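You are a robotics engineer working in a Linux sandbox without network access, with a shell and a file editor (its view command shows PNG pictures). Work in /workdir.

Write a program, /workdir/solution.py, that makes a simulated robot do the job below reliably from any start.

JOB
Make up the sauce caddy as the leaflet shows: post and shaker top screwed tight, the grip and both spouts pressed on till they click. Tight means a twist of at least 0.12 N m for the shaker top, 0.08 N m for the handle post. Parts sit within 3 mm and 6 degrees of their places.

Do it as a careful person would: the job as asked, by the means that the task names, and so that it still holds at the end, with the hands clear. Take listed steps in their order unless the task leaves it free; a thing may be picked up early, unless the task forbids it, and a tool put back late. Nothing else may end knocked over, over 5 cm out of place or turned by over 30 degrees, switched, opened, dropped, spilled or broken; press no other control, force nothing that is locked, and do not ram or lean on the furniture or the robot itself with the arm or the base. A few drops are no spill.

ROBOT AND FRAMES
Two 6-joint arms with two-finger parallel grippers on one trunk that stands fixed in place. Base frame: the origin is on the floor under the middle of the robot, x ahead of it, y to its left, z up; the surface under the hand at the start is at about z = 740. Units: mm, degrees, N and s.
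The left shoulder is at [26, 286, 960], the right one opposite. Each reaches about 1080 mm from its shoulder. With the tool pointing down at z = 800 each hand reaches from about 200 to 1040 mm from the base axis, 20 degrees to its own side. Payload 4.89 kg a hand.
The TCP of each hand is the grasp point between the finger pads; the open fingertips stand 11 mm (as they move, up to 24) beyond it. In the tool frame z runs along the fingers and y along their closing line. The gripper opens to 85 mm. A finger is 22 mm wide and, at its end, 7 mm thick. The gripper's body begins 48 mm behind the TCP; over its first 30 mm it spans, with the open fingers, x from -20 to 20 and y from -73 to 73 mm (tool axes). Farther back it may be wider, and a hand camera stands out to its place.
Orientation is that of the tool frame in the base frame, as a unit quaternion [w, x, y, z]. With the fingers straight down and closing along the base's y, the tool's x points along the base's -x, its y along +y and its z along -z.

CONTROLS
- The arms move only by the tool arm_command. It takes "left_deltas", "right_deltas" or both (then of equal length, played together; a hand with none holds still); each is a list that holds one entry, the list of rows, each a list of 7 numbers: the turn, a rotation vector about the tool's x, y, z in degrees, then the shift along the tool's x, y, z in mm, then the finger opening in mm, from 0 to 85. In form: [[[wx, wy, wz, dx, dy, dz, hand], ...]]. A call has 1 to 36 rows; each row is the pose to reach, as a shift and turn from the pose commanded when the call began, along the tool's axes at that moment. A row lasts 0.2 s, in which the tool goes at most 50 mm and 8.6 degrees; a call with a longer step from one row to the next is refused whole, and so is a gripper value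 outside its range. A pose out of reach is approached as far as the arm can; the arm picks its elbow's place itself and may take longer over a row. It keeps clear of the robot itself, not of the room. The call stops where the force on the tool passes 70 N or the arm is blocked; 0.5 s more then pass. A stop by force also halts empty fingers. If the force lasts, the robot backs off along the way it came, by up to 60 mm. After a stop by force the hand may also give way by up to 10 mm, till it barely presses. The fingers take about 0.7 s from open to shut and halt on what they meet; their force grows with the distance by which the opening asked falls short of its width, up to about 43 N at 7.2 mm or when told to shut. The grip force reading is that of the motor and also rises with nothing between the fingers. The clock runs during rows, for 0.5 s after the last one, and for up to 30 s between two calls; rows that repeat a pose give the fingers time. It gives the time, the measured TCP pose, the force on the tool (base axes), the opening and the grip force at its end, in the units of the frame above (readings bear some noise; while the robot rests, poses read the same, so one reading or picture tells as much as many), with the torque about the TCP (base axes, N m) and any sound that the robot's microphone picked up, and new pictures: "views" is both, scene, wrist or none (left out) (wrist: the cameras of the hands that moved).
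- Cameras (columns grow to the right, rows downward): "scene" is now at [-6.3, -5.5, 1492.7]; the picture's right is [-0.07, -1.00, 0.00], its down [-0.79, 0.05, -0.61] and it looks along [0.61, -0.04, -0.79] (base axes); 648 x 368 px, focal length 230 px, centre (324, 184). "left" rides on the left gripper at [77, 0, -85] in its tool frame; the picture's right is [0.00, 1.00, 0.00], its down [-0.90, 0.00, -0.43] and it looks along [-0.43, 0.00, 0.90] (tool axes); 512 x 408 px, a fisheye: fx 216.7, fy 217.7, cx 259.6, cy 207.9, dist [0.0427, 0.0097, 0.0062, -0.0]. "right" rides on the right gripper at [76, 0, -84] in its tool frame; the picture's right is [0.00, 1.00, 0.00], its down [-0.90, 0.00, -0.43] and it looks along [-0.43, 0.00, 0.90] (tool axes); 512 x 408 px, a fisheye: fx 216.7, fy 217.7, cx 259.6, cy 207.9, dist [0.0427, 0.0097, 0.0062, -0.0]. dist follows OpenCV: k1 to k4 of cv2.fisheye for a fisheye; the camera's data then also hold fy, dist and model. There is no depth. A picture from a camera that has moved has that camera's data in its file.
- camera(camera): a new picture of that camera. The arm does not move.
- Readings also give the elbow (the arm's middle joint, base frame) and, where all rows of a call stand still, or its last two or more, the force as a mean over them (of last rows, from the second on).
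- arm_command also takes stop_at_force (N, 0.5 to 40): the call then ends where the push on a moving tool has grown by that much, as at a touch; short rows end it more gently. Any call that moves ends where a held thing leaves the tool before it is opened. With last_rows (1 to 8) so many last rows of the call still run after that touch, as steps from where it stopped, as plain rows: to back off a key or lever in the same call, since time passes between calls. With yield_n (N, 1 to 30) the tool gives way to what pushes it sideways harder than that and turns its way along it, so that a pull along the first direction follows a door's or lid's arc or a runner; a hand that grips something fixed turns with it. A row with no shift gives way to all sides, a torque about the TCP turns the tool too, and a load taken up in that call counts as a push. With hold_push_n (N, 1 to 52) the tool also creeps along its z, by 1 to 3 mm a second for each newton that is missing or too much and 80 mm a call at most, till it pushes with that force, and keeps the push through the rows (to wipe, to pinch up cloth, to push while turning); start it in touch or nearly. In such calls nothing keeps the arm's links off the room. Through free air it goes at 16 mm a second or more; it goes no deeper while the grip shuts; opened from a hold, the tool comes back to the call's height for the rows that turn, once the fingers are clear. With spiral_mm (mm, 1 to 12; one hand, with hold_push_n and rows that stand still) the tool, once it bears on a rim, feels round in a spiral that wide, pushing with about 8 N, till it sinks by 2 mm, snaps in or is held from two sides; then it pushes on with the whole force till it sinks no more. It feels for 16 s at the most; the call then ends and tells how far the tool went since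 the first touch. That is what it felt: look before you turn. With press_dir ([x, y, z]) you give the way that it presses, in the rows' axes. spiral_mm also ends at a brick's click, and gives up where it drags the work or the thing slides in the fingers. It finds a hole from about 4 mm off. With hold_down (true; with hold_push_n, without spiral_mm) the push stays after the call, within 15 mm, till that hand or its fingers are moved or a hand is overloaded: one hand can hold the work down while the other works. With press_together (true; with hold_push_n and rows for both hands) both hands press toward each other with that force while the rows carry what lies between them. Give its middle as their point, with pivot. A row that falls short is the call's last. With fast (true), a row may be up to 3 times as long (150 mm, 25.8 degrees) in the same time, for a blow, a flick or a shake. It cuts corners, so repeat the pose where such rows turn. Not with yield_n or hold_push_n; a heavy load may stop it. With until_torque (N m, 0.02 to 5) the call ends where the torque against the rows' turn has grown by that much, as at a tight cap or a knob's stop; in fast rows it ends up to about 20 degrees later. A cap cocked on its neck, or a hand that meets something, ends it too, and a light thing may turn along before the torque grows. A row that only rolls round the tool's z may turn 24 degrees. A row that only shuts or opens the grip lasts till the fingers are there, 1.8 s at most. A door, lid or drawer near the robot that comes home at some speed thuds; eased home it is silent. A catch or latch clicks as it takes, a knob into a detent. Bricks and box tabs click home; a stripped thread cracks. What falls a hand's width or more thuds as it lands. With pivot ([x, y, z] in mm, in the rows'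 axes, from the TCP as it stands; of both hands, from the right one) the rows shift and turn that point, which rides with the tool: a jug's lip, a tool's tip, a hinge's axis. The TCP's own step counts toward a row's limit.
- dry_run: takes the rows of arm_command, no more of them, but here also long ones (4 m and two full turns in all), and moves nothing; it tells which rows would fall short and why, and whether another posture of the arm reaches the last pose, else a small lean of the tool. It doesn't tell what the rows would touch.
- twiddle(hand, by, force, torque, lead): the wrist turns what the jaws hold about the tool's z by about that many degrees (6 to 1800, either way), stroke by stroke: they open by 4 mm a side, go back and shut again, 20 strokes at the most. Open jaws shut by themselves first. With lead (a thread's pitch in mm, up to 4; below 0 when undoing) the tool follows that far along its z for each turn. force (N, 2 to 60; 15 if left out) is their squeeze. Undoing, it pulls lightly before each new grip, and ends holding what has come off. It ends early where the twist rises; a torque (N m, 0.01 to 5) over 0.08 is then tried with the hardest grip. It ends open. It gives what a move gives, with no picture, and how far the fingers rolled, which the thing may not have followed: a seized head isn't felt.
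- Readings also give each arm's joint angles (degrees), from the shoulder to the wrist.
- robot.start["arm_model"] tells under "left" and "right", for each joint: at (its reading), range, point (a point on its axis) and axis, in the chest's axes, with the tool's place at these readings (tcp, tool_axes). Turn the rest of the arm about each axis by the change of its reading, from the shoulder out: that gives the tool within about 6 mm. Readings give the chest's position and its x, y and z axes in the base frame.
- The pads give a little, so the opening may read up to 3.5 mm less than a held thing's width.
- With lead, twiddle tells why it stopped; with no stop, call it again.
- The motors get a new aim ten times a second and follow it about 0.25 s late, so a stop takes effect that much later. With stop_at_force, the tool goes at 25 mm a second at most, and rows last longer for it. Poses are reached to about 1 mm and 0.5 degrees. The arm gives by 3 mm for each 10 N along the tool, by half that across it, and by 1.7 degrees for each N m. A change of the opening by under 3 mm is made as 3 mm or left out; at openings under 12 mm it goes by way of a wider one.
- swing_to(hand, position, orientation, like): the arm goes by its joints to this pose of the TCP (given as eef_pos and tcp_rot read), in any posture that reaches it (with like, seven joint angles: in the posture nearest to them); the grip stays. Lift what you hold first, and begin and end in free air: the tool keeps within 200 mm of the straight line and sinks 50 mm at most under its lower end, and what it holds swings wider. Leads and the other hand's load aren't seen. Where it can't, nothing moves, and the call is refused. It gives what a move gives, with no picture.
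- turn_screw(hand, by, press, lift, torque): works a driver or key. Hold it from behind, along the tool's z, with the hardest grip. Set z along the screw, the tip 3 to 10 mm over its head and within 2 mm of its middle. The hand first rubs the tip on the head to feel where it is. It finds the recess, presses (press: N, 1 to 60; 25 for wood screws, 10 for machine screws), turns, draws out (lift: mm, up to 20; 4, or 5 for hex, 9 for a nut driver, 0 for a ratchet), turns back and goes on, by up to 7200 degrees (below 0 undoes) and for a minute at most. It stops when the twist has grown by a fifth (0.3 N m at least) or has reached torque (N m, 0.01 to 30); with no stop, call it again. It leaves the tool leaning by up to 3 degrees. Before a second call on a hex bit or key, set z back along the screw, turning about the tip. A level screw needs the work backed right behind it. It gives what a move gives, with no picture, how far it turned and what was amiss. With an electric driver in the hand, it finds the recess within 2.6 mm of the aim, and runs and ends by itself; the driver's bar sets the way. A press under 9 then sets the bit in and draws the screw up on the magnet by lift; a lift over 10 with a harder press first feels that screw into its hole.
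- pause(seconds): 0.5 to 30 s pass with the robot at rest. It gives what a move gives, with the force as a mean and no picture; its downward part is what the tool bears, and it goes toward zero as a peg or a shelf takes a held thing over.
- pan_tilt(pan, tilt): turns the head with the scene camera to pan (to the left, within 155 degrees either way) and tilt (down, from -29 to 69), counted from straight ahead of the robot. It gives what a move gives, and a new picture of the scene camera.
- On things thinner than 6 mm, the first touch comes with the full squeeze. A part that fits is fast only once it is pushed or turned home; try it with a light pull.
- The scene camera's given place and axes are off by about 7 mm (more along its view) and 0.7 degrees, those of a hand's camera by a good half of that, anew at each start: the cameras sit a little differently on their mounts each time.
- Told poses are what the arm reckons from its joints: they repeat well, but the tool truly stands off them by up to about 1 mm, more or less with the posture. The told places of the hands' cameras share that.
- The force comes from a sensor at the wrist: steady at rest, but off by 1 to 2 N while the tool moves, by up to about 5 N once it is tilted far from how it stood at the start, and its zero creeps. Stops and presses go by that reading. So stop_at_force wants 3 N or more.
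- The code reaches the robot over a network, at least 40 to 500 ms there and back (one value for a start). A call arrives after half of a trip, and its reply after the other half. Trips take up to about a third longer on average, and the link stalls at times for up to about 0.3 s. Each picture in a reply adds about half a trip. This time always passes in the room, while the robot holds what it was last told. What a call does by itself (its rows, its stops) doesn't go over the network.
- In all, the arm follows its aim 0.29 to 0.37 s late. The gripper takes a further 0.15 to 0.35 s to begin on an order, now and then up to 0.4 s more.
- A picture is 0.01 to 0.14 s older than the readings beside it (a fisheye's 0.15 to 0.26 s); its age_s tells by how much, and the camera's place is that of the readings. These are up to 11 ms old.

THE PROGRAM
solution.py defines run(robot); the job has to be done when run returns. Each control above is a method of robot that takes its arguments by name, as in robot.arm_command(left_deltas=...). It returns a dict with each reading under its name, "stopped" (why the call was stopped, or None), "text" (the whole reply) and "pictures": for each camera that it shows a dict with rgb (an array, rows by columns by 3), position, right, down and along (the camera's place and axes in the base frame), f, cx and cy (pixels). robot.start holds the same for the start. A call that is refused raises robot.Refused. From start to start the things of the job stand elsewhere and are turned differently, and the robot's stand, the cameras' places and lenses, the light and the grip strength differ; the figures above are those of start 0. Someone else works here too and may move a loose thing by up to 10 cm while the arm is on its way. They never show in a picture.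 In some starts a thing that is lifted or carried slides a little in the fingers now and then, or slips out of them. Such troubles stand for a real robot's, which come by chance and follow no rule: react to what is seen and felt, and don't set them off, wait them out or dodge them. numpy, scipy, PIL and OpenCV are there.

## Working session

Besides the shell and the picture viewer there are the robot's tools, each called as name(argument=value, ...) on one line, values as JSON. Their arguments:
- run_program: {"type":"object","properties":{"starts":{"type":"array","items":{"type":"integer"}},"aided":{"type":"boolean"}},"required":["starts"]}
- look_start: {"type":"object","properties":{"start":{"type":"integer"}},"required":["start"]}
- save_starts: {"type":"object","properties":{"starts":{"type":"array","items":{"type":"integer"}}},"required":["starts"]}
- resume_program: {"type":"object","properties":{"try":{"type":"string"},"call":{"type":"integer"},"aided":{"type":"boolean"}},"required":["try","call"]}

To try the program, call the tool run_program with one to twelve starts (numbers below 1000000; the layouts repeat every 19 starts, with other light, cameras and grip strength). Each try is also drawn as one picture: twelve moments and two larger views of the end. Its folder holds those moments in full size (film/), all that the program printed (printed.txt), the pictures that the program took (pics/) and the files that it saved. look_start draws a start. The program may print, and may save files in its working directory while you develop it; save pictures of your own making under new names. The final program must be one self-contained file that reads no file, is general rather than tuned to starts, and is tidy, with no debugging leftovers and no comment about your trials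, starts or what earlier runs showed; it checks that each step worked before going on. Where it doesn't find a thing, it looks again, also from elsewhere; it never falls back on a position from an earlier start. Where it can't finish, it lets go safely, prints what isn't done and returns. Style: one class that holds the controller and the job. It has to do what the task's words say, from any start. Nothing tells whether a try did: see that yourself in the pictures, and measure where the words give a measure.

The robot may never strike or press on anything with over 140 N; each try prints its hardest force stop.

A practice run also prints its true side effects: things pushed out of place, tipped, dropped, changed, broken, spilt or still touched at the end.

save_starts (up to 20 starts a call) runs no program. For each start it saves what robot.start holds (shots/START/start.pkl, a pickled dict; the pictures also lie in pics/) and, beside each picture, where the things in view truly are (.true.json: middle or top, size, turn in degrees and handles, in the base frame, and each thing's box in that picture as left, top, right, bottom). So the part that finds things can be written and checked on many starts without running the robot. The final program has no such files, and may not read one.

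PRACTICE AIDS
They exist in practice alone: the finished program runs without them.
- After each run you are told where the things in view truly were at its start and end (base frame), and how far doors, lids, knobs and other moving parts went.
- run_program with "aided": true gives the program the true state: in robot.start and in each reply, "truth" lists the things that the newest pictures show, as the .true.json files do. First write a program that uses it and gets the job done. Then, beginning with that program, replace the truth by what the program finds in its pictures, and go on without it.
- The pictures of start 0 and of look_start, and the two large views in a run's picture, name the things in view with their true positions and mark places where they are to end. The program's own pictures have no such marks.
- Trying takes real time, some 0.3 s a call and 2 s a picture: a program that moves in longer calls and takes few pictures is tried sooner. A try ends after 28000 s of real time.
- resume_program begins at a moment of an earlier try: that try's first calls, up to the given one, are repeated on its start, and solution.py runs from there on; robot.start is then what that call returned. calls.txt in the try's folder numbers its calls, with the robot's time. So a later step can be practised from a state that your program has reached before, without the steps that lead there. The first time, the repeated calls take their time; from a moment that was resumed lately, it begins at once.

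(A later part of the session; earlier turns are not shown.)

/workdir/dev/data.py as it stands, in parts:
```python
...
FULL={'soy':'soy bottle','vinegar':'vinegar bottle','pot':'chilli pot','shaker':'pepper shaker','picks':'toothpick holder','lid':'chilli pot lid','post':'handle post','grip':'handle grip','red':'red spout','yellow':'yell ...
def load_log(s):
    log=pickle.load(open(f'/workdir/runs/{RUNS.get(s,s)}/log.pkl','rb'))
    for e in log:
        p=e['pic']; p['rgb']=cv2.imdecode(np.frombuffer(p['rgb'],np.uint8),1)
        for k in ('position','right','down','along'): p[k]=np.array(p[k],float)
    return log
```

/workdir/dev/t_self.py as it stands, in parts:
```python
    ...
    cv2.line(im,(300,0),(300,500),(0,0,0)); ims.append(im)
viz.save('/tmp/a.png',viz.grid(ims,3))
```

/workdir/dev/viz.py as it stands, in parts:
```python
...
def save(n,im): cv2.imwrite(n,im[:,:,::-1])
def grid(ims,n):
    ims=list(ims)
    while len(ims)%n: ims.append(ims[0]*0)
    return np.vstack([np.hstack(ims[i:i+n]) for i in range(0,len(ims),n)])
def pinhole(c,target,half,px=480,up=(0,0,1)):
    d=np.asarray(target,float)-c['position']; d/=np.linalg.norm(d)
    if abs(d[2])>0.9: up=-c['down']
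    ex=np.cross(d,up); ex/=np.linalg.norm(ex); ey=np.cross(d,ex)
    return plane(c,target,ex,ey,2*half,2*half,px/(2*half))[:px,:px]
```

```bash
cd /workdir; cat src/d_seeing.py src/e_steps.py
```

```text
    # ------------------------------------------------------------------------------------------------------- seeing

    def look(self, hand):
        picture = self.robot.camera(camera=hand)["pictures"][hand]
        position, axes = self.frame(hand)
        points = hand_points(round(self.reading[hand + "_gripper_width"]))
        view = make_view(picture, self.mount[hand], position + points[(points[:, 0] < 25) & (points[:, 2] > -95)] @ axes.T)
        view.hand = hand
        self.tint.setdefault(hand, balance(view, self.tint.get(hand)))
        if self.caddy is not None:
            set_backdrop(view, self.table, self.leaflet, self.caddy)
        return view

    def look_at(self, hand, point, yaw, distance):
        """Take a picture of a point from above, as near to the given heading and distance as there is room for."""
        options = np.array([(turn, farther, back, lean) for turn in (0, -25, 25, -50, 50) for farther in (0, 30, 60)
                            for back in (0, 40, 80, 130, 180) for lean in (0, -12, 12)])
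        poses = np.array([pose_with(np.array([77, 0, -85]) + (distance + farther) * np.array([-0.23, 0, 0.97]),
                                    point - [back, 0, 0], np.clip(yaw + turn, -150, 150), lean)
                          for turn, farther, back, lean in options])
        room = np.minimum(self.clearance(hand, poses, self.opening[hand]), 22)
        self.travel(hand, poses[np.argmax(20 * room - abs(options) @ [1, 1, 1, 3] - 30 * self.shunned(hand, poses))])
        return self.look(hand)

    def find_room(self):
        """From high above, find the table, the leaflet and roughly the caddy."""
        views, shift = [], (0, 60, -60)[self.setbacks % 3]
        for hand in HANDS:
            self.fingers(hand, 85)
            self.move(hand, np.r_[self.pose(hand)[:2], 1060, 0, 0], [500 + shift, 170 * SIDE[hand], 1060, 0, 0])
            views.append(self.look(hand))
        near, far, right, left = find_table(views)
        for hand, y in zip(HANDS, (max(left - 150, 170), min(right + 150, -170))):
            self.move(hand, [max(min(near + 230, far - 150), 480), y, 1060, 0, 0])
            views.append(self.look(hand))
        self.table = find_table(views)
        self.leaflet = find_leaflet(views, self.table)
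        self.caddy = find_caddy(views, self.table)

    def sweep(self):
        """Pictures of the caddy and of the table's ends from several sides, by both hands."""
        views, turn = [], (0, 20, -20)[self.setbacks % 3]
        near, far, right, left = self.table
        for hand, y in zip(HANDS, (left - 120, right + 120)):
            self.park(hand)
            self.fingers(hand, 85)
            for yaw in (0, 70, -70):
                views.append(self.look_at(hand, caddy_point(self.caddy, 0, 0, DECK), yaw + turn, 260))
            views.append(self.look_at(hand, np.array([near + 200, y - 60 * SIDE[hand], TABLE]), 80 * SIDE[hand] + turn, 330))
            for x in (far - 130, near + 160):
                views.append(self.look_at(hand, np.array([x, y, TABLE]), turn, 320))
        return views

    def calibrate(self, views):
        """Fit each camera's mount to the empty caddy, and tell by its wells which way round the caddy stands."""
        rough = find_caddy(views, self.table)
        fits = max(([fit_caddy([view for view in views if view.hand == hand], rough + Z * yaw, {}, calibrate=True)
                     for hand in HANDS] for yaw in (0, 180)), key=lambda fits: fits[0].share + fits[1].share)
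        if min(fit.share for fit in fits) < 0.55:
            raise RuntimeError("the caddy's edges are not clear")
        self.mount = {hand: fit.mount for hand, fit in zip(HANDS, fits)}
        self.caddy, self.calibrated = (fits[0].caddy + fits[1].caddy) / 2, True
        views[:] = [mounted(view, self.mount[view.hand]) for view in views]
        self.table = find_table(views)
        self.leaflet = find_leaflet(views, self.table)

    def set_caddy(self, caddy):
        """Take on a new pose of the caddy, with all that sits in it."""
        for name in self.seated:
            self.places[name] = (placed(caddy, np.r_[local_xy(self.caddy, *self.places[name][0][:2]),
                                                     self.places[name][0][2]][None])[0], Z)
        self.caddy = caddy

    def track_caddy(self, view):
        """Keep up with small shifts of the caddy; a view that shows little of it only serves to notice large ones."""
        in_hand = {self.held.name: self.held_place()} if self.held else {}
        fit = max((fit_caddy([view], self.caddy, {**self.places, **in_hand}, far) for far in (False, True)),
                  key=lambda fit: fit.share)
        shift = abs(fit.caddy - self.caddy).max()
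        if fit.in_sight > 50 and (fit.share < 0.3 or shift > 10):
            raise RuntimeError("the caddy is not where it was")
        if fit.in_sight > 150 and fit.share > 0.7:
            self.set_caddy(fit.caddy)

    def others(self, name):
        return {other: place for other, place in self.places.items() if other != name}

    def survey(self):
        """Look over the whole table and note where everything is."""
        if not self.calibrated:
            self.caddy = None
            self.find_room()
        views = self.sweep()
        if not self.calibrated:
            self.calibrate(views)
        else:
            fit = fit_caddy(views, self.caddy, self.places)
            if fit.share < 0.5:
                rough = find_caddy(views, self.table)
                rough[2] = self.caddy[2] + (rough[2] - self.caddy[2] + 90) % 180 - 90
                self.set_caddy(rough)
                fit = fit_caddy(views, self.caddy, self.places)
            self.set_caddy(fit.caddy)
        for view in views:
            set_backdrop(view, self.table, self.leaflet, self.caddy)
        for name in reversed(list(self.seated)):
            capped = any(PARTS[other].host == name for other in self.seated)
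            if not capped and not shows(views, name, self.places[name][0], self.others(name)):
                del self.places[name], self.seated[name]
        for name in [name for name in self.places if name not in self.seated]:
            found = find_again(views, name, self.places.pop(name), self.places)
            if found.shares[0] > 0.55:
                self.places[name] = found.place
        missing = [name for name in LARGEST_FIRST if name not in self.places and not self.search(views, name)]
        if missing:
            for spot in thickest(find_spots(views, self.table, self.caddy, self.places), len(missing) + 1):
                views += [self.look_at(HANDS[int(spot[1] < 0)], spot - 30 * heading(yaw), yaw, 250) for yaw in (-50, 50)]
            missing = [name for name in missing if not self.search(views, name)]
        if missing:
            raise RuntimeError("not in sight: " + ", ".join(PARTS[name].label for name in missing))

    def search(self, views, name):
        """Look for a part all over the table and the caddy.  One not yet handled most likely rests as it was laid out."""
        spots = find_spots(views, self.table, self.caddy, self.places)
        seats = [self.home(well) for well in WELLS if well not in self.seated]
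        if PARTS[name].host in self.seated:
            seats.append(self.home(name) + Z * 2)
        resting = attitudes(name)
        tries = [(np.vstack([spots, *seats]), resting)]
        if name not in self.handled and len(spots):
            tries.insert(0, (spots, resting[1:] if name == "post" else resting[:1]))
        for spots, resting in tries:
            found = find_part(views, name, spots, resting, self.places)
            if found.shares[0] > 0.42:
                self.places[name] = found.place
                return True
        return False

    def confirm(self, name, views):
        """Check in the last of some close views that a part is still there, and correct its place by all of them."""
        found = find_again(views, name, self.places[name], self.others(name))
        shift = np.linalg.norm(middle_of(name, found.place) - middle_of(name, self.places[name]))
        if found.shares[1] < 0.3 or shift > 12:
            raise RuntimeError("the %s is not where it was" % PARTS[name].label)
        self.places[name] = found.place
        return found.place[0]

    def verify(self, name):
        """Look at a fitted part."""
        hand = self.hand
        view = self.look_at(hand, middle_of(name, self.places[name]), self.pose(hand)[3], 230)
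        self.track_caddy(view)
        if not shows([view], name, self.places[name][0], self.others(name)):
            raise RuntimeError("the %s is not seen in its place" % PARTS[name].label)

    # -------------------------------------------------------------------------------------------------------- steps

    def grasp(self, hand, name, width):
        found = self.fingers(hand, 0)
        if abs(found - width) > 2.5:
            self.mishaps.append((hand, self.pose(hand)))
            raise RuntimeError("the fingers closed to %.1f mm, not on the %s" % (found, PARTS[name].label))

    def reach_down(self, hand, name, pose):
        """Bring the open fingers down round a part."""
        if self.feel(hand, pose, force=6, step=5) and self.pose(hand)[2] > pose[2] + 2.5:
            self.mishaps.append((hand, pose))
            raise RuntimeError("the fingers met something over the " + PARTS[name].label)

    def take(self, hand, name, place):
        """Note that a part is now in the hand, with its place in the tool's axes, and lift it."""
        position, axes = self.frame(hand)
        del self.places[name]
        self.handled.add(name)
        self.held = SimpleNamespace(hand=hand, name=name, place=((place[0] - position) @ axes, place[1] @ axes),
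                                    width=self.reading[hand + "_gripper_width"], taken_at=self.pose(hand))
        self.rise(hand, 22)

    def held_place(self):
        position, axes = self.frame(self.held.hand)
        return position + axes @ self.held.place[0], axes @ self.held.place[1]

    def release(self, origin):
        """Open the fingers on a part that now stands at the given point."""
        held, self.held = self.held, None
        self.places[held.name] = (origin, Z)
        self.fingers(held.hand, held.width + 13)

    def stand_up(self, name):
        """Swing a lying part upright and set it down.  One that lies on its head takes two such swings."""
        plan = self.plan_stand(name)
        views = [self.look_at(plan.hand, middle_of(name, self.places[name]), plan.pick[3], 220)]
        self.confirm(name, views)
        plan = self.plan_stand(name)
        hand = plan.hand
        self.fingers(hand, plan.width + 20)
        self.travel(hand, plan.pick + UP * (plan.width + 20))
        self.confirm(name, views + [self.look(hand)])
        self.reach_down(hand, name, plan.pick)
        self.grasp(hand, name, plan.width - 0.5)
        self.take(hand, name, self.places[name])
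        self.travel(hand, plan.put + UP * 25)
        self.feel(hand, plan.put - UP * 12, step=4)
        self.release(np.r_[self.held_place()[0][:2], plan.spot[2]])
        self.move(hand, drawn_back(self.pose(hand), 45), step=15)
        if not plan.upright:
            del self.places[name]
            self.rise(hand, 40)
            self.survey()

    def fetch(self, name):
        """Pick up an upright part, centring it between the fingers from two sides."""
        spec, origin = PARTS[name], self.places[name][0]
        plan = self.plan_carry(name, origin, self.home(name))
        hand, views = plan.hand, []
        self.fingers(hand, spec.width + 18)
        for height in (50, 10):
            self.travel(hand, grasp_pose(name, origin + Z * (spec.height - spec.hold + height), plan.pick_yaw, plan.lean))
            views.append(self.look(hand))
            origin = self.confirm(name, views)
        self.reach_down(hand, name, grasp_pose(name, origin, plan.pick_yaw, plan.lean))
        self.grasp(hand, name, spec.width)
        for turn in (90, -90, 70, -70, 50, -50):
            sweep = grasp_pose(name, origin, plan.pick_yaw + np.linspace(0, turn, 13), plan.lean)
            if self.clearance(hand, sweep, spec.width + 12, (name,)).min() > 5:
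                self.fingers(hand, spec.width + 12)
                self.move(hand, *sweep[1:])
                self.grasp(hand, name, spec.width)
                break
        position, axes = self.frame(hand)
        self.take(hand, name, (np.r_[(position + axes[:, 2] * tip_reach(spec.width))[:2], origin[2]], Z))
        return plan

    def insert(self, name, plan):
        """Lower the held part onto or into its place, trying round about if it lands on a rim."""
        spec, hand = PARTS[name], plan.hand
        sink = spec.entry - (THREADS[name].length - 0.3 if name in THREADS else name in PRESSED)

        def pose_at(origin):
            return pose_with(self.held.place[0], origin, plan.put_yaw, plan.lean)

        self.travel(hand, pose_at(self.home(name) + Z * (spec.entry + 25)))
        self.track_caddy(self.look(hand))
        target, shift, touches, self.heard = self.home(name), np.zeros(3), [], []
        if spec.host:
            target[:2] = (target[:2] + self.places[spec.host][0][:2]) / 2
        for _ in range(30):
            rim = max([0] + [touch[2] for touch in touches])
            self.move(hand, pose_at(target + shift + Z * (spec.entry + rim + 9)), step=15)
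            self.feel(hand, pose_at(target + shift - Z * 5), force=5)
            if spec.host == "post" and len(touches) % 8 == 7 and self.held_place()[0][2] > target[2] + 6:
                self.push(hand, 8, spiral_mm=5)  # the post stands firm enough to be rubbed on; bottles would sway
                self.ease(hand)
            touch = self.held_place()[0] - target - Z * spec.entry
            if touch[2] < -spec.entry - 3.5:
                break
            if touch[2] < rim - 0.6 * sink:
                self.seated[name] = SimpleNamespace(fast=name not in (*PRESSED, *THREADS), turned=0.0)
                return
            touches.append(touch)
            shift = next_probe(touches, spec.play, sink)
            self.rise(hand, rim + 7 - touch[2])
        raise RuntimeError("the %s did not go into its place" % spec.label)

    def press(self, name, forces):
        """Push on a cap, harder each time, till it clicks."""
        state = self.seated[name]
        for force in (None, *forces):
            if force and not state.fast:
                self.push(self.hand, force)
            state.fast = any("snap" in sound or "click" in sound for sound in self.heard)
        self.ease(self.hand)

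    def press_from_above(self, name):
        """Press a cap home with the fingertips on its top, which takes more force than the grip can pass on."""
        spec = PARTS[name]
        shoulder = self.places[name][0] + Z * (spec.height if name == "grip" else 19)
        poses = np.vstack([tip_pose(shoulder, np.arange(-195, 196, 15.0), lean, 13) for lean in (0, 10, -10)])
        merits = {hand: self.merit(hand, poses, 13, (name, spec.host)) - abs(poses[:, 4]) / 2 for hand in HANDS}
        hand = max(HANDS, key=lambda hand: merits[hand].max() + 5 * (hand == self.hand))
        pose = poses[merits[hand].argmax()]
        self.fingers(hand, 13)
        self.travel(hand, pose + UP * 20)
        self.feel(hand, pose - UP * 5)
        self.press(name, (25, 33, 41, 47, 52))
        self.rise(hand, 25)
        if not self.seated[name].fast:
            raise RuntimeError("the %s did not click" % spec.label)

    def screw(self, name):
        """Run a part down its thread stroke by stroke, till two strokes at its end have reached the twist asked."""
        spec, thread, state, centre = PARTS[name], THREADS[name], self.seated[name], self.places[name][0]
        strokes = self.plan_strokes(name, centre)
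        hand, tight, slack = strokes.hand, 0, 0

        def poses_at(yaws):
            return grasp_pose(name, centre + Z * thread.length * max(0, 1 - state.turned / thread.turn), yaws, strokes.lean)

        self.fingers(hand, spec.width + 10)
        self.travel(hand, poses_at(strokes.first) + UP * (spec.height - spec.hold + 12))
        self.feel(hand, poses_at(strokes.first), force=6, step=5)
        while tight < 2:
            if slack > 12:
                raise RuntimeError("the %s does not get tight" % spec.label)
            self.grasp(hand, name, spec.width)
            final = state.turned >= thread.turn
            sweep = min(strokes.sweep, 50 if final else thread.turn + 20 - state.turned)
            self.push(hand, thread.final_push * (1 + slack / 30) if final else thread.push, sweep)
            state.turned, twist = state.turned + sweep, self.twist(hand)
            self.ease(hand)
            self.fingers(hand, spec.width + 10)
            if final:
                reached = twist - self.twist(hand) > thread.twist
                tight, slack = tight + reached, slack + (not reached)
            if tight < 2:
                yaws = np.linspace(strokes.first - sweep, strokes.first, int(np.ceil(sweep / 7.5)) + 1)
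                self.move(hand, *poses_at(yaws[1:]))
        state.fast = True
        self.rise(hand, spec.height - spec.hold + 20)

    def fit(self, name):
        """Bring a part to its place and fasten it, going on from wherever an earlier attempt got to."""
        spec = PARTS[name]
        if name not in self.seated:
            for _ in range(3):
                if tilt_of(self.places[name]) > 20:
                    self.stand_up(name)
            if tilt_of(self.places[name]) > 20:
                raise RuntimeError("the %s does not stay upright" % spec.label)
            self.insert(name, self.fetch(name))
            if name in PRESSED:
                self.press(name, (12, 20))
            self.release(np.r_[self.held_place()[0][:2], self.home(name)[2]])
            self.rise(self.hand, spec.height - spec.hold + 12)
        if not self.seated[name].fast:
            (self.screw if name in THREADS else self.press_from_above)(name)
        self.verify(name)

    def let_go(self):
        """Put a part that is still in the air back where it was taken, open the fingers and lift both hands clear."""
        if self.held and self.held.name in self.seated:
            self.places[self.held.name] = (self.home(self.held.name), Z)
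        elif self.held:
            hand, pose = self.held.hand, self.held.taken_at
            with suppress(RuntimeError, self.robot.Refused):
                self.rise(hand, 25)
                self.travel(hand, pose + UP * 35)
                self.feel(hand, pose - UP * 10)
        self.held = None
        for hand in (self.hand, HANDS[self.hand == "left"]):
            with suppress(RuntimeError, self.robot.Refused):
                if self.opening[hand] == 0:
                    self.fingers(hand, self.reading[hand + "_gripper_width"] + 13)
                self.rise(hand, np.clip(1000 - self.pose(hand)[2], 0, 70))

    def remaining(self):
        return [name for name in PARTS if name not in self.seated or not self.seated[name].fast]

    def run(self):
        """Survey, fit what is left and survey again, starting over after each setback."""
        stuck = []
        while stuck.count(self.remaining()) < 6 and self.setbacks < 20:
            try:
                self.survey()
                if not self.remaining():
                    break
                for name in self.remaining():
                    self.fit(name)
            except (RuntimeError, self.robot.Refused) as setback:
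                print("Setback: %s." % setback)
                self.let_go()
                self.setbacks += 1
            stuck.append(self.remaining())
        for hand in HANDS:
            with suppress(RuntimeError, self.robot.Refused):
                if self.caddy is not None:
                    self.park(hand)
        left = ", ".join(PARTS[name].label for name in self.remaining())
        print("Not done: %s." % left if left else "The caddy is made up.")
```

```bash
cd /workdir; cat src/x_dev.py src/z_main.py; cat dev/ed.py dev/data.py dev/mock.py dev/common.py dev/viz.py; ls dev
```

```text
import pickle, time, traceback
np.set_printoptions(suppress=True,precision=1,linewidth=200)
FULL={'soy':'soy bottle','vinegar':'vinegar bottle','pot':'chilli pot','shaker':'pepper shaker','picks':'toothpick holder','lid':'chilli pot lid','post':'handle post','grip':'handle grip','red':'red spout','yellow':'yellow spout','top':'shaker top'}
_shows,_find_part,_fit_caddy=shows,find_part,fit_caddy
def shows(views,name,*a):
    r=_shows(views,name,*a); m=match(views,name,(0,0,a[0][2]),a[0][None]*[1,1,0],3); print('    shows',name,len(views),'%.2f %.2f'%(m.colour[0],m.share[0]),r); return r
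def find_part(views,name,spots,*a):
    r=_find_part(views,name,spots,*a); m=middle_of(name,r.place); t=JOB.truth.get(FULL[name])
    print('    find',name,len(views),len(spots),m,'tilt %.0f'%tilt_of(r.place),'%.2f %.2f'%tuple(r.shares),*(('err',m-t['centre'],t['tilt']) if t else ())); return r
def fit_caddy(views,*a,**k):
    r=_fit_caddy(views,*a,**k); t=JOB.truth.get('wooden caddy'); print('    caddy',len(views),r.caddy,r.mount,r.in_sight,'%.2f'%r.share,(t['centre'],t['yaw']) if t else ''); return r
class Spy:
    def __init__(s,r): s.r=r; s.start=r.start; s.Refused=r.Refused; s.n=0
    def arm_command(s,**k):
        s.n+=1; return s.r.arm_command(**k)
    def dry_run(s,**k):
        s.n+=1; rep=s.r.dry_run(**k)
        if 'fall short' in rep['text']: print('  dry',JOB.tag,rep['text'][:150])
        return rep
    def camera(s,camera):
        s.n+=1; rep=s.r.camera(camera=camera); j=JOB
        for x in rep.get('truth') or []: j.truth[x['name']]=x
        p=dict(rep['pictures'][camera]); p['rgb']=cv2.imencode('.png',p['rgb'])[1].tobytes()
        j.log.append(dict(tag=j.tag,call=s.n,hand=camera,pic=p,truth=dict(j.truth),reading={k:v for k,v in j.reading.items() if k not in('pictures','truth','arm_model')},held=j.held and (j.held.name,j.held.place),places=dict(j.places),mount=j.mount,room=(j.table,j.leaflet,j.caddy),seated=list(j.seated),tint=dict(j.tint)))
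        return rep
class Dev(SauceCaddyJob):
    def __init__(self,robot):
        super().__init__(Spy(robot)); self.log=[]; self.truth={}; self.tag='start'; self.tw=None
    def trace(self,tag,h):
        l=self.reading; print('   ',tag,'call',self.robot.n,'t',l['time_s'],h,self.pose(h),'F',l[h+'_contact_force'],'w',l[h+'_gripper_width'],l.get('heard',''))
    def step(self,tag): self.tag=tag; print('==',tag,'call',self.robot.n,'t',self.reading['time_s'],'pic',len(self.log))
    def survey(self): self.step('survey'); super().survey()
    def stand_up(self,n): self.step('stand '+n); super().stand_up(n)
    def fetch(self,n): self.step('fetch '+n); return super().fetch(n)
    def insert(self,n,p): self.step('aim '+n); print('   ',p); super().insert(n,p)
    def verify(self,n): self.step('verify '+n); super().verify(n)
    def plan_stand(self,n): p=super().plan_stand(n); print('   ',p); return p
    def plan_strokes(self,*a): p=super().plan_strokes(*a); print('   ',p); return p
    def feel(self,hand,pose,**kw):
        r=super().feel(hand,pose,**kw)
        if self.held: print('    feel',self.held.name,r,self.held_place()[0]-self.home(self.held.name),self.reading[hand+'_contact_force'])
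        return r
    def push(self,hand,force,turn=0.0,**kw):
        super().push(hand,force,turn,**kw); self.trace('push %d turn %d'%(force,turn),hand); self.tw=self.twist(hand) if turn else None
    def fingers(self,hand,opening):
        r=super().fingers(hand,opening)
        if self.tw is not None: print('    twist %.3f'%(self.tw-self.twist(hand))); self.tw=None
        return r
    def let_go(self):
        print('  in',self.tag,self.robot.n,self.hand,self.pose(self.hand),self.heard[-1:]); super().let_go()
def run(robot):
    global JOB
    import io,contextlib
    JOB=j=Dev(robot); out=io.StringIO(); t0=time.process_time()
    with contextlib.redirect_stdout(out):
        try: j.run()
        except Exception: traceback.print_exc(file=out)
    pickle.dump(j.log,open('log.pkl','wb')); open('trace.txt','w').write(out.getvalue())
    L=out.getvalue().splitlines()
    for l in L:
        if not l.startswith(('    ','==')): print(l[:200])
    print('cpu %.0f'%(time.process_time()-t0),'pecks',{n:k for n in PARTS for k in [sum(l.startswith('    feel '+n) for l in L)] if k>2})


def run(robot):
    SauceCaddyJob(robot).run()
def sub(p,a,b):
    p='/workdir/src/'+p+'.py'; s=open(p).read(); assert s.count(a)==1,(p,s.count(a),a); open(p,'w').write(s.replace(a,b))
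def block(p,start,end,new):
    p='/workdir/src/'+p+'.py'; s=open(p).read(); assert s.count(start)==1,(p,start); i=s.index(start); j=s.index(end,i+len(start)) if end else len(s); open(p,'w').write(s[:i]+new+s[j:])
import pickle,sys,glob,os
sys.path.insert(0,'/workdir'); sys.path.insert(0,'/workdir/dev')
import numpy as np, cv2
np.set_printoptions(suppress=True,precision=2,linewidth=200)
RUNS={0:'022_start0',**{s:f'023_start{s}' for s in range(1,7)},**{s:f'027_start{s}' for s in range(7,19)}}
FULL={'soy':'soy bottle','vinegar':'vinegar bottle','pot':'chilli pot','shaker':'pepper shaker','picks':'toothpick holder','lid':'chilli pot lid','post':'handle post','grip':'handle grip','red':'red spout','yellow':'yellow spout','top':'shaker top'}
def load_log(s):
    log=pickle.load(open(f'/workdir/runs/{RUNS.get(s,s)}/log.pkl','rb'))
    for e in log:
        p=e['pic']; p['rgb']=cv2.imdecode(np.frombuffer(p['rgb'],np.uint8),1)
        for k in ('position','right','down','along'): p[k]=np.array(p[k],float)
    return log
from data import *
import time
exec(''.join(open('/workdir/src/%s.py'%f).read() for f in ('a_geometry','b_vision','c_motion','d_seeing','e_steps')))
def job_at(e):
    class R: start=dict(e['reading']); Refused=KeyError
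    j=SauceCaddyJob(R()); j.table,j.leaflet,j.caddy=e['room']; j.places=dict(e['places']); j.mount=e['mount']; j.tint=dict(e['tint'])
    j.seated={n:SimpleNamespace(fast=True,turned=0) for n in e['seated']}; j.calibrated=True
    return j
def view_at(j,e):
    j.reading=e['reading']; j.robot.camera=lambda camera:{'pictures':{camera:e['pic']}}; return j.look(e['hand'])
from data import *
import time
exec(open('/workdir/src/a_geometry.py').read()+open('/workdir/src/b_vision.py').read())
M=pickle.load(open('/workdir/dev/mounts.pkl','rb'))
def frame(e):
    h=e['hand']; w,x,y,z=e['reading'][h+'_tcp_rot']; return np.array(e['reading'][h+'_eef_pos']),Rotation.from_quat([x,y,z,w]).as_matrix()
def view_of(e,mount):
    p,R=frame(e); g=hand_points(round(min(85,e['reading'][e['hand']+'_gripper_width']))); g=g[(g[:,0]<25)&(g[:,2]>-95)]
    v=make_view(e['pic'],mount,p+g@R.T); v.hand=e['hand']; return v
def true_place(t,n):
    a=heading(t['yaw'])*np.sin(np.radians(t['tilt']))+Z*np.cos(np.radians(t['tilt']))
    return np.array(t['centre'])-a*PARTS[n].height/2,a
def mount_of(s,log,hand): return M[s,hand] if (s,hand) in M else log[-1]['mount'][hand]
def tints(s,log):
    T={}
    for e in log[:4]:
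        if e['hand'] not in T: T[e['hand']]=balance(view_of(e,mount_of(s,log,e['hand'])))
    return T
def true_caddy(e): t=e['truth']['wooden caddy']; return np.array([*t['centre'][:2],t['yaw']])
import cv2, numpy as np, pickle, json, glob
def load(png):
    c=json.load(open(png[:-4]+'.json'))
    c={k:(np.array(v) if isinstance(v,list) else v) for k,v in c.items()}
    c['rgb']=cv2.imread(png)[:,:,::-1].copy(); return c
def proj(c,P):
    d=np.asarray(P,float)-c['position']
    x,y,z=d@c['right'],d@c['down'],d@c['along']
    if c.get('model')=='fisheye':
        r=np.hypot(x,y)+1e-9; t=np.arctan2(r,z); k=c['dist']
        td=t*(1+k[0]*t**2+k[1]*t**4+k[2]*t**6+k[3]*t**8)
        return np.stack([c['cx']+c['f']*td*x/r,c['cy']+c['fy']*td*y/r],-1)
    return np.stack([c['cx']+c['f']*x/z,c['cy']+c['f']*y/z],-1)
def plane(c,o,ex,ey,w,h,s):
    u,v=np.meshgrid(np.arange(int(w*s))/s-w/2,np.arange(int(h*s))/s-h/2)
    P=np.asarray(o,float)+u[...,None]*np.asarray(ex)+v[...,None]*np.asarray(ey)
    m=proj(c,P).astype(np.float32)
    return cv2.remap(c['rgb'],m[...,0],m[...,1],cv2.INTER_CUBIC)
def save(n,im): cv2.imwrite(n,im[:,:,::-1])
def grid(ims,n):
    ims=list(ims)
    while len(ims)%n: ims.append(ims[0]*0)
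    return np.vstack([np.hstack(ims[i:i+n]) for i in range(0,len(ims),n)])
def pinhole(c,target,half,px=480,up=(0,0,1)):
    d=np.asarray(target,float)-c['position']; d/=np.linalg.norm(d)
    if abs(d[2])>0.9: up=-c['down']
    ex=np.cross(d,up); ex/=np.linalg.norm(ex); ey=np.cross(d,ex)
    return plane(c,target,ex,ey,2*half,2*half,px/(2*half))[:px,:px]
base.py
calib0.py
col.pkl
common.py
core0.py
core1.py
data.py
dbg1.py
e1.py
e10.py
e11.py
e12.py
e13.py
e2.py
e3.py
e4.py
e5.py
e6.py
e7.py
e8.py
e9.py
e_peck.py
e_self.py
ed.py
fitcaddy.py
m0.pkl
mock.py
mounts.pkl
prof.py
self2.pkl
sheet.py
src_aided_backup
t_aim.py
t_calib.py
t_col.py
t_conf.py
t_dbg.py
t_ov.py
t_parts.py
t_plan.py
t_plan2.py
t_probe.py
t_room.py
t_route.py
t_scat.py
t_self.py
t_self2.py
t_show.py
t_shows.py
t_tune.py
tight.py
viz.py
```

```bash
cd /workdir/runs; grep -n -i "soy\|Setback\|== survey" 032_start8/trace.txt | cut -c1-220 | head -60
```

```text
1:== survey call 0 t 0.0 pic 0
6:    find soy 12 611 [ 369.5 -339.8  794. ] tilt 0 0.35 0.28 err [2.5 1.2 0. ] 0
7:    find soy 12 616 [ 369.5 -339.8  794. ] tilt 0 0.35 0.28 err [2.5 1.2 0. ] 0
18:    find soy 16 150 [ 368.  -340.5  794. ] tilt 0 0.24 0.00 err [1.  0.5 0. ] 0
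19:    find soy 16 155 [749.  262.5 763. ] tilt 90 0.43 0.42 err [382.  603.5 -31. ] 0
73:== stand soy call 197 t 348.8 pic 30
74:Setback: no room to stand up the soy bottle.
75:  in stand soy 197 right [ 536.1  -12.1 1056.2   -0.1   -0.3] ['snap']
76:== survey call 199 t 351.2 pic 30
87:    find soy 12 25 [743.8 271.5 763. ] tilt 90 0.05 0.00 err [376.8 612.5 -31. ] 0
88:    find soy 12 102 [ 368.  -339.8  794. ] tilt 0 0.49 0.26 err [1.  1.2 0. ] 0
89:== fetch soy call 241 t 410.5 pic 42
90:    find soy 1 25 [ 369.5 -340.5  794. ] tilt 0 0.52 0.52 err [2.5 0.5 0. ] 0
91:    find soy 2 25 [ 369.5 -340.5  794. ] tilt 0 0.52 0.51 err [2.5 0.5 0. ] 0
92:== aim soy call 254 t 430.8 pic 44
96:    feel soy True [ 1.  -0.9 17.2] [-0.8, -0.5, 0.1]
97:    feel soy True [-0.2 -0.8 16.9] [-0.8, -0.9, -1.5]
98:    feel soy True [ 0.6 -0.4 17.2] [-0.4, -2.0, -1.0]
99:    feel soy True [-1.1  0.5 17.2] [-0.9, -0.2, -1.3]
100:    feel soy True [ 1.1  0.3 17.3] [-0.3, -0.8, -1.0]
101:    feel soy True [ 0.3  1.  -0.5] [-1.0, -0.1, -1.5]
102:== verify soy call 276 t 461.2 pic 45
105:    shows soy 1 0.48 0.05 True
157:Setback: the chilli pot is not where it was.
159:== survey call 395 t 623.0 pic 60
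246:== survey call 596 t 933.5 pic 92
```

```bash
cd /workdir/runs; grep -n -i "post\|Setback\|== survey" 032_start17/trace.txt | cut -c1-250 | head -50; grep -h "dry" 032_start10/trace.txt | cut -c1-260 | head -5
```

```text
1:== survey call 0 t 0.0 pic 0
14:    find post 12 106 [ 489.2 -224.   747. ] tilt 90 0.71 0.67 err [ 0.2 -1.   1. ] 90
17:== stand post call 54 t 74.1 pic 16
19:    find post 1 25 [ 475.8 -231.5  747. ] tilt 90 0.77 0.77 err [-13.2  -8.5   1. ] 90
20:Setback: the handle post is not where it was.
21:  in stand post 57 right [ 512.5 -211.3  875.6   30.3   -0.1] []
22:== survey call 59 t 89.1 pic 17
32:    find post 12 25 [ 490.8 -222.5  747. ] tilt 90 0.67 0.63 err [1.8 0.5 1. ] 90
35:== stand post call 101 t 148.1 pic 29
37:    find post 1 25 [ 478. -230.  747.] tilt 90 0.77 0.77 err [-11.  -7.   1.] 90
38:Setback: the handle post is not where it was.
39:  in stand post 104 right [ 513.4 -209.6  875.4   29.7    0.1] []
40:== survey call 106 t 158.2 pic 30
50:    find post 12 25 [ 490. -224.  747.] tilt 90 0.70 0.67 err [ 1. -1.  1.] 90
53:== stand post call 148 t 216.8 pic 42
55:    find post 1 25 [ 481.8 -227.   747. ] tilt 90 0.73 0.73 err [-7.2 -4.   1. ] 90
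57:    find post 2 25 [ 481.  -227.8  747. ] tilt 90 0.70 0.67 err [-8.  -4.8  1. ] 90
58:    feel post True [-28.4 -24.9  -9.2] [2.1, -3.9, 0.2]
59:== fetch post call 163 t 247.4 pic 44
60:    find post 1 25 [609.8 -72.9 843. ] tilt 0 0.54 0.54 err [-0.2 -0.9  0. ] 0
61:    find post 2 25 [609.8 -72.1 843. ] tilt 0 0.59 0.60 err [-0.2 -0.1  0. ] 0
62:== aim post call 178 t 272.9 pic 46
66:    feel post True [ 0.5 -0.1 11.9] [0.2, 1.1, 0.3]
67:    feel post True [-0.8  0.5 11.7] [0.2, -0.2, 0.9]
68:    feel post True [-0.9 -1.2 11.9] [0.6, 0.4, 1.0]
69:    feel post True [ 1.2  2.1 11.9] [0.4, 0.0, 1.1]
70:    feel post True [-0.4  1.1 11.9] [1.1, -0.6, 0.2]
71:    feel post True [ 0.8 -2.6 11.7] [0.2, -0.4, 0.8]
72:    feel post True [ 1.5 -0.9  3.7] [-2.1, 1.2, -0.8]
94:== verify post call 265 t 470.5 pic 47
97:    shows post 1 0.67 0.45 True
183:  dry aim pot left hand would fall short: row 10, 11, 12 (row 10: joint 6 at its end (1 is at the shoulder); short by 10.0 mm and 87.0 degrees; another posture of t
184:  dry aim pot left hand would fall short: row 11, 12, 13, 14 (row 11: joint 6 at its end (1 is at the shoulder); short by 10.0 mm and 83.0 degrees; another posture 
185:  dry aim pot left hand would fall short: row 10, 11, 12 (row 10: joint 6 at its end (1 is at the shoulder); short by 10.0 mm and 87.0 degrees; another posture of t
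186:  dry aim pot left hand would fall short: row 11, 12, 13, 14 (row 11: joint 6 at its end (1 is at the shoulder); short by 10.0 mm and 83.0 degrees; another posture 
187:  dry aim pot left hand would fall short: row 10, 11, 12 (row 10: joint 6 at its end (1 is at the shoulder); short by 10.0 mm and 87.0 degrees; another posture of t
188:  dry aim pot left hand would fall short: row 11, 12, 13, 14 (row 11: joint 6 at its end (1 is at the shoulder); short by 10.0 mm and 83.0 degrees; another posture 
189:  dry aim pot left hand would fall short: row 10, 11, 12 (row 10: joint 6 at its end (1 is at the shoulder); short by 10.0 mm and 87.0 degrees; another posture of t
190:  dry aim pot left hand would fall short: row 11, 12, 13, 14 (row 11: joint 6 at its end (1 is at the shoulder); short by 10.0 mm and 83.0 degrees; another posture 
191:  dry aim pot left hand would fall short: row 10, 11, 12 (row 10: joint 6 at its end (1 is at the shoulder); short by 10.0 mm and 87.0 degrees; another posture of t
192:  dry aim pot left hand would fall short: row 10, 11, 12 (row 10: joint 6 at its end (1 is at the shoulder); short by 10.0 mm and 87.0 degrees; another posture of t
193:  dry aim pot left hand would fall short: row 11, 12, 13, 14 (row 11: joint 6 at its end (1 is at the shoulder); short by 10.0 mm and 83.0 degrees; another posture 
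194:  dry aim pot left hand would fall short: row 11, 12, 13, 14 (row 11: joint 6 at its end (1 is at the shoulder); short by 10.0 mm and 83.0 degrees; another posture 
195:Setback: no free way for the left hand.
198:== survey call 477 t 777.1 pic 70
283:== survey call 680 t 1139.9 pic 102
  dry aim picks left hand would fall short: row 9, 10, 11, 12 (row 9: joint 6 at its end (1 is at the shoulder); short by 7.0 mm and 121.0 degrees; another posture of
  dry aim picks left hand would fall short: row 9, 10, 11, 12 (row 9: joint 6 at its end (1 is at the shoulder); short by 7.0 mm and 121.0 degrees; another posture of
  dry aim picks left hand would fall short: row 10, 11, 12, 13, 14 (row 10: joint 6 at its end (1 is at the shoulder); short by 6.0 mm and 122.0 degrees; another post
  dry aim picks left hand would fall short: row 9, 10, 11, 12 (row 9: joint 6 at its end (1 is at the shoulder); short by 7.0 mm and 121.0 degrees; another posture of
  dry aim picks left hand would fall short: row 9, 10, 11, 12 (row 9: joint 6 at its end (1 is at the shoulder); short by 7.0 mm and 121.0 degrees; another posture of
```

```bash
cd /workdir/dev; cat > v1.py <<'E'
import sys
from data import *
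from viz import pinhole, grid, save
log=load_log(sys.argv[1]); name=sys.argv[2]; idx=[int(i) for i in sys.argv[3].split(',')]
half=float(sys.argv[4]) if len(sys.argv)>4 else 90
ims=[]
for i in idx:
    e=log[i]; c=dict(e['pic']); c['model']='fisheye'
    t=e['truth'][FULL[name]]['centre']
    im=pinhole(c,t,half,300).copy()
    cv2.putText(im,'%d %s'%(i,e['hand']),(4,14),0,0.5,(255,255,0),1); ims.append(im)
save('/tmp/a.png',grid(ims,5))
E
python3 v1.py 032_start8 soy 4,5,10,11,12,13,14,15,16,17,18,19,42,43; sed -n 1,22p ../runs/032_start8/trace.txt | cut -c1-200
```

```text
== survey call 0 t 0.0 pic 0
    caddy 6 [515.5  18.  173.5] [-1.1  2.7  4.9  0.3  0.3  0.2] 2258 0.93 ([515.0, 19.0, 761.0], 174.0)
    caddy 6 [515.8  19.7 173.7] [-0.4 -3.7  3.2  0.2  0.   0.5] 1981 0.90 ([515.0, 19.0, 761.0], 174.0)
    caddy 6 [515.6  18.  353.5] [-1.   2.5  6.   0.3  0.3  0.4] 2250 0.35 ([515.0, 19.0, 761.0], 174.0)
    caddy 6 [516.   19.7 353.7] [-0.9 -4.2  4.4  0.2  0.1  0.5] 2052 0.40 ([515.0, 19.0, 761.0], 174.0)
    find soy 12 611 [ 369.5 -339.8  794. ] tilt 0 0.35 0.28 err [2.5 1.2 0. ] 0
    find soy 12 616 [ 369.5 -339.8  794. ] tilt 0 0.35 0.28 err [2.5 1.2 0. ] 0
    find vinegar 12 611 [ 630.5 -292.5  799. ] tilt 0 0.82 0.74 err [0.5 0.5 0. ] 0
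    find pot 12 495 [332.  167.2 766. ] tilt 0 0.75 -0.02 err [0.  0.2 0. ] 0
    find shaker 12 411 [ 449.8 -154.5  776.5] tilt 0 0.82 0.82 err [ 0.8 -0.5  0.5] 0
    find picks 12 370 [398.  294.8 776. ] tilt 0 0.87 0.00 err [ 2.  -0.2  0. ] 0
    find lid 12 319 [ 522.5 -129.8  754. ] tilt 0 0.82 0.74 err [ 0.5 -0.8  0. ] 0
    find red 12 260 [ 391.2 -145.5  756.5] tilt 0 0.83 0.75 err [-0.8 -0.5  0.5] 0
    find yellow 12 229 [550.2 137.2 756.5] tilt 0 0.86 0.50 err [0.2 0.2 0.5] 0
    find post 12 198 [334.2  51.8 751.7] tilt 94 0.86 0.69 err [ 1.2 -0.2  0.7] 95
    find top 12 150 [539.  261.8 749. ] tilt 0 0.81 0.34 err [ 1.  -1.2  0. ] 0
    find grip 12 123 [439.2 160.5 753. ] tilt 0 0.69 0.32 err [ 1.2 -0.5  0. ] 0
    find soy 16 150 [ 368.  -340.5  794. ] tilt 0 0.24 0.00 err [1.  0.5 0. ] 0
    find soy 16 155 [749.  262.5 763. ] tilt 90 0.43 0.42 err [382.  603.5 -31. ] 0
== stand post call 68 t 97.9 pic 20
    namespace(merit=np.float64(28.591622339979203), hand='left', pick=array([344.6,  64.1, 768.2,  50. ,  25. ]), put=array([419.6, 212.8, 795.8, -60. , -69.3]), width=np.float64(14.0), spot=array([41
    find post 1 25 [334.2  51.  751.7] tilt 94 0.84 0.84 err [ 1.2 -1.   0.7] 95
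```

View /tmp/a.png

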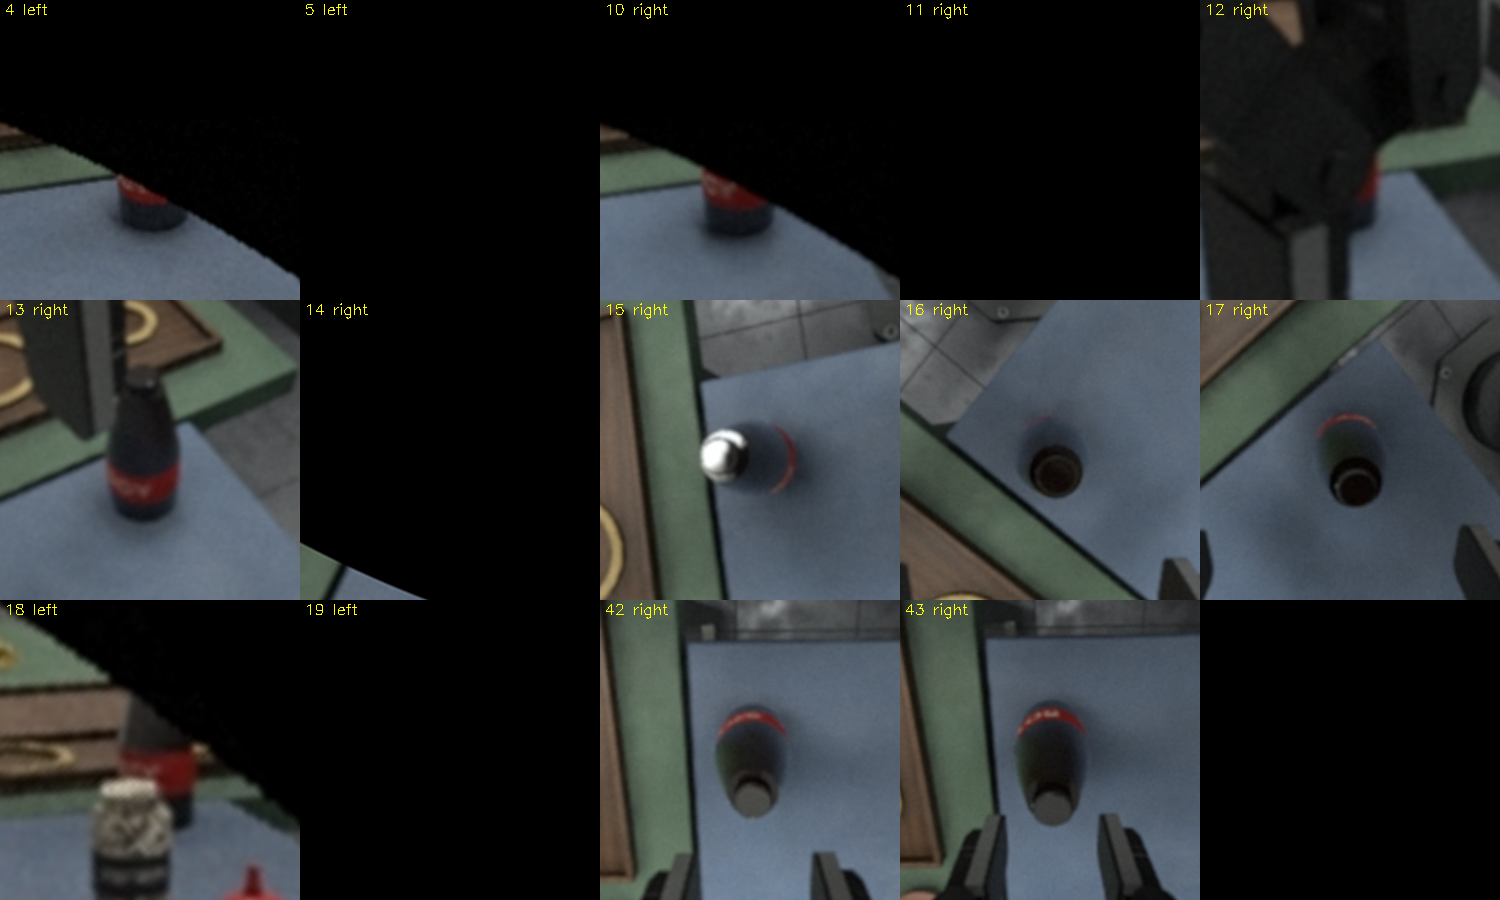

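```bash
cd /workdir/dev; cat > v2.py <<'E'
import sys
from data import *
from viz import pinhole, grid, save, proj
log=load_log(sys.argv[1]); t=np.array(eval(sys.argv[2]),float); idx=[int(i) for i in sys.argv[3].split(',')]
half=float(sys.argv[4]) if len(sys.argv)>4 else 90
ims=[]
for i in idx:
    e=log[i]; c=dict(e['pic']); c['model']='fisheye'
    im=pinhole(c,t,half,300).copy()
    cv2.putText(im,'%d %s'%(i,e['hand']),(4,14),0,0.5,(255,255,0),1); cv2.drawMarker(im,(150,150),(0,255,0),0,8); ims.append(im)
save('/tmp/a.png',grid(ims,5))
print(log[idx[-1]]['room'])
E
python3 v2.py 032_start8 749,262,763 4,5,6,7,8,9,10,18,19,13 110
```

```text
(array([ 298.,  802., -392.,  340.]), array([647.12,  48.  ,   0.62]), array([516.5,  17. , 174. ]))
```

View /tmp/a.png

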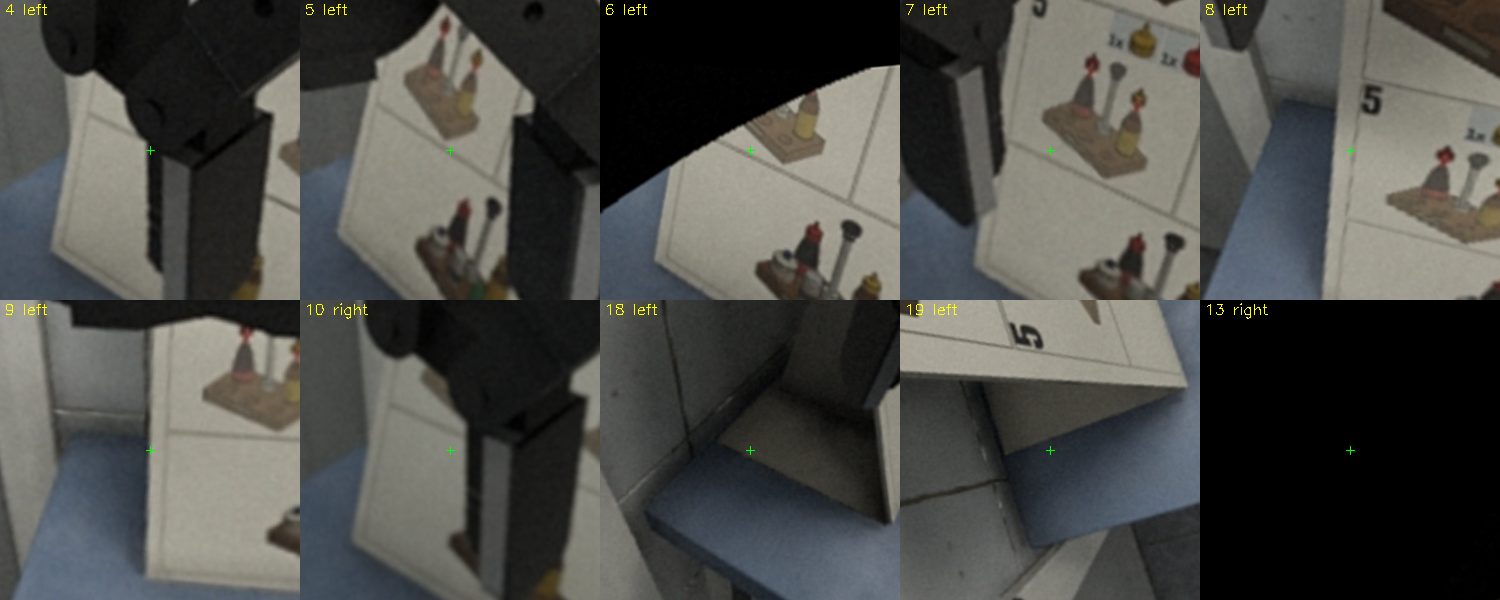

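```bash
cd /workdir/dev; python3 v1.py 032_start17 post 10,11,12,13,15,16,29,42,43,44 100
```

```text
(no output)
```

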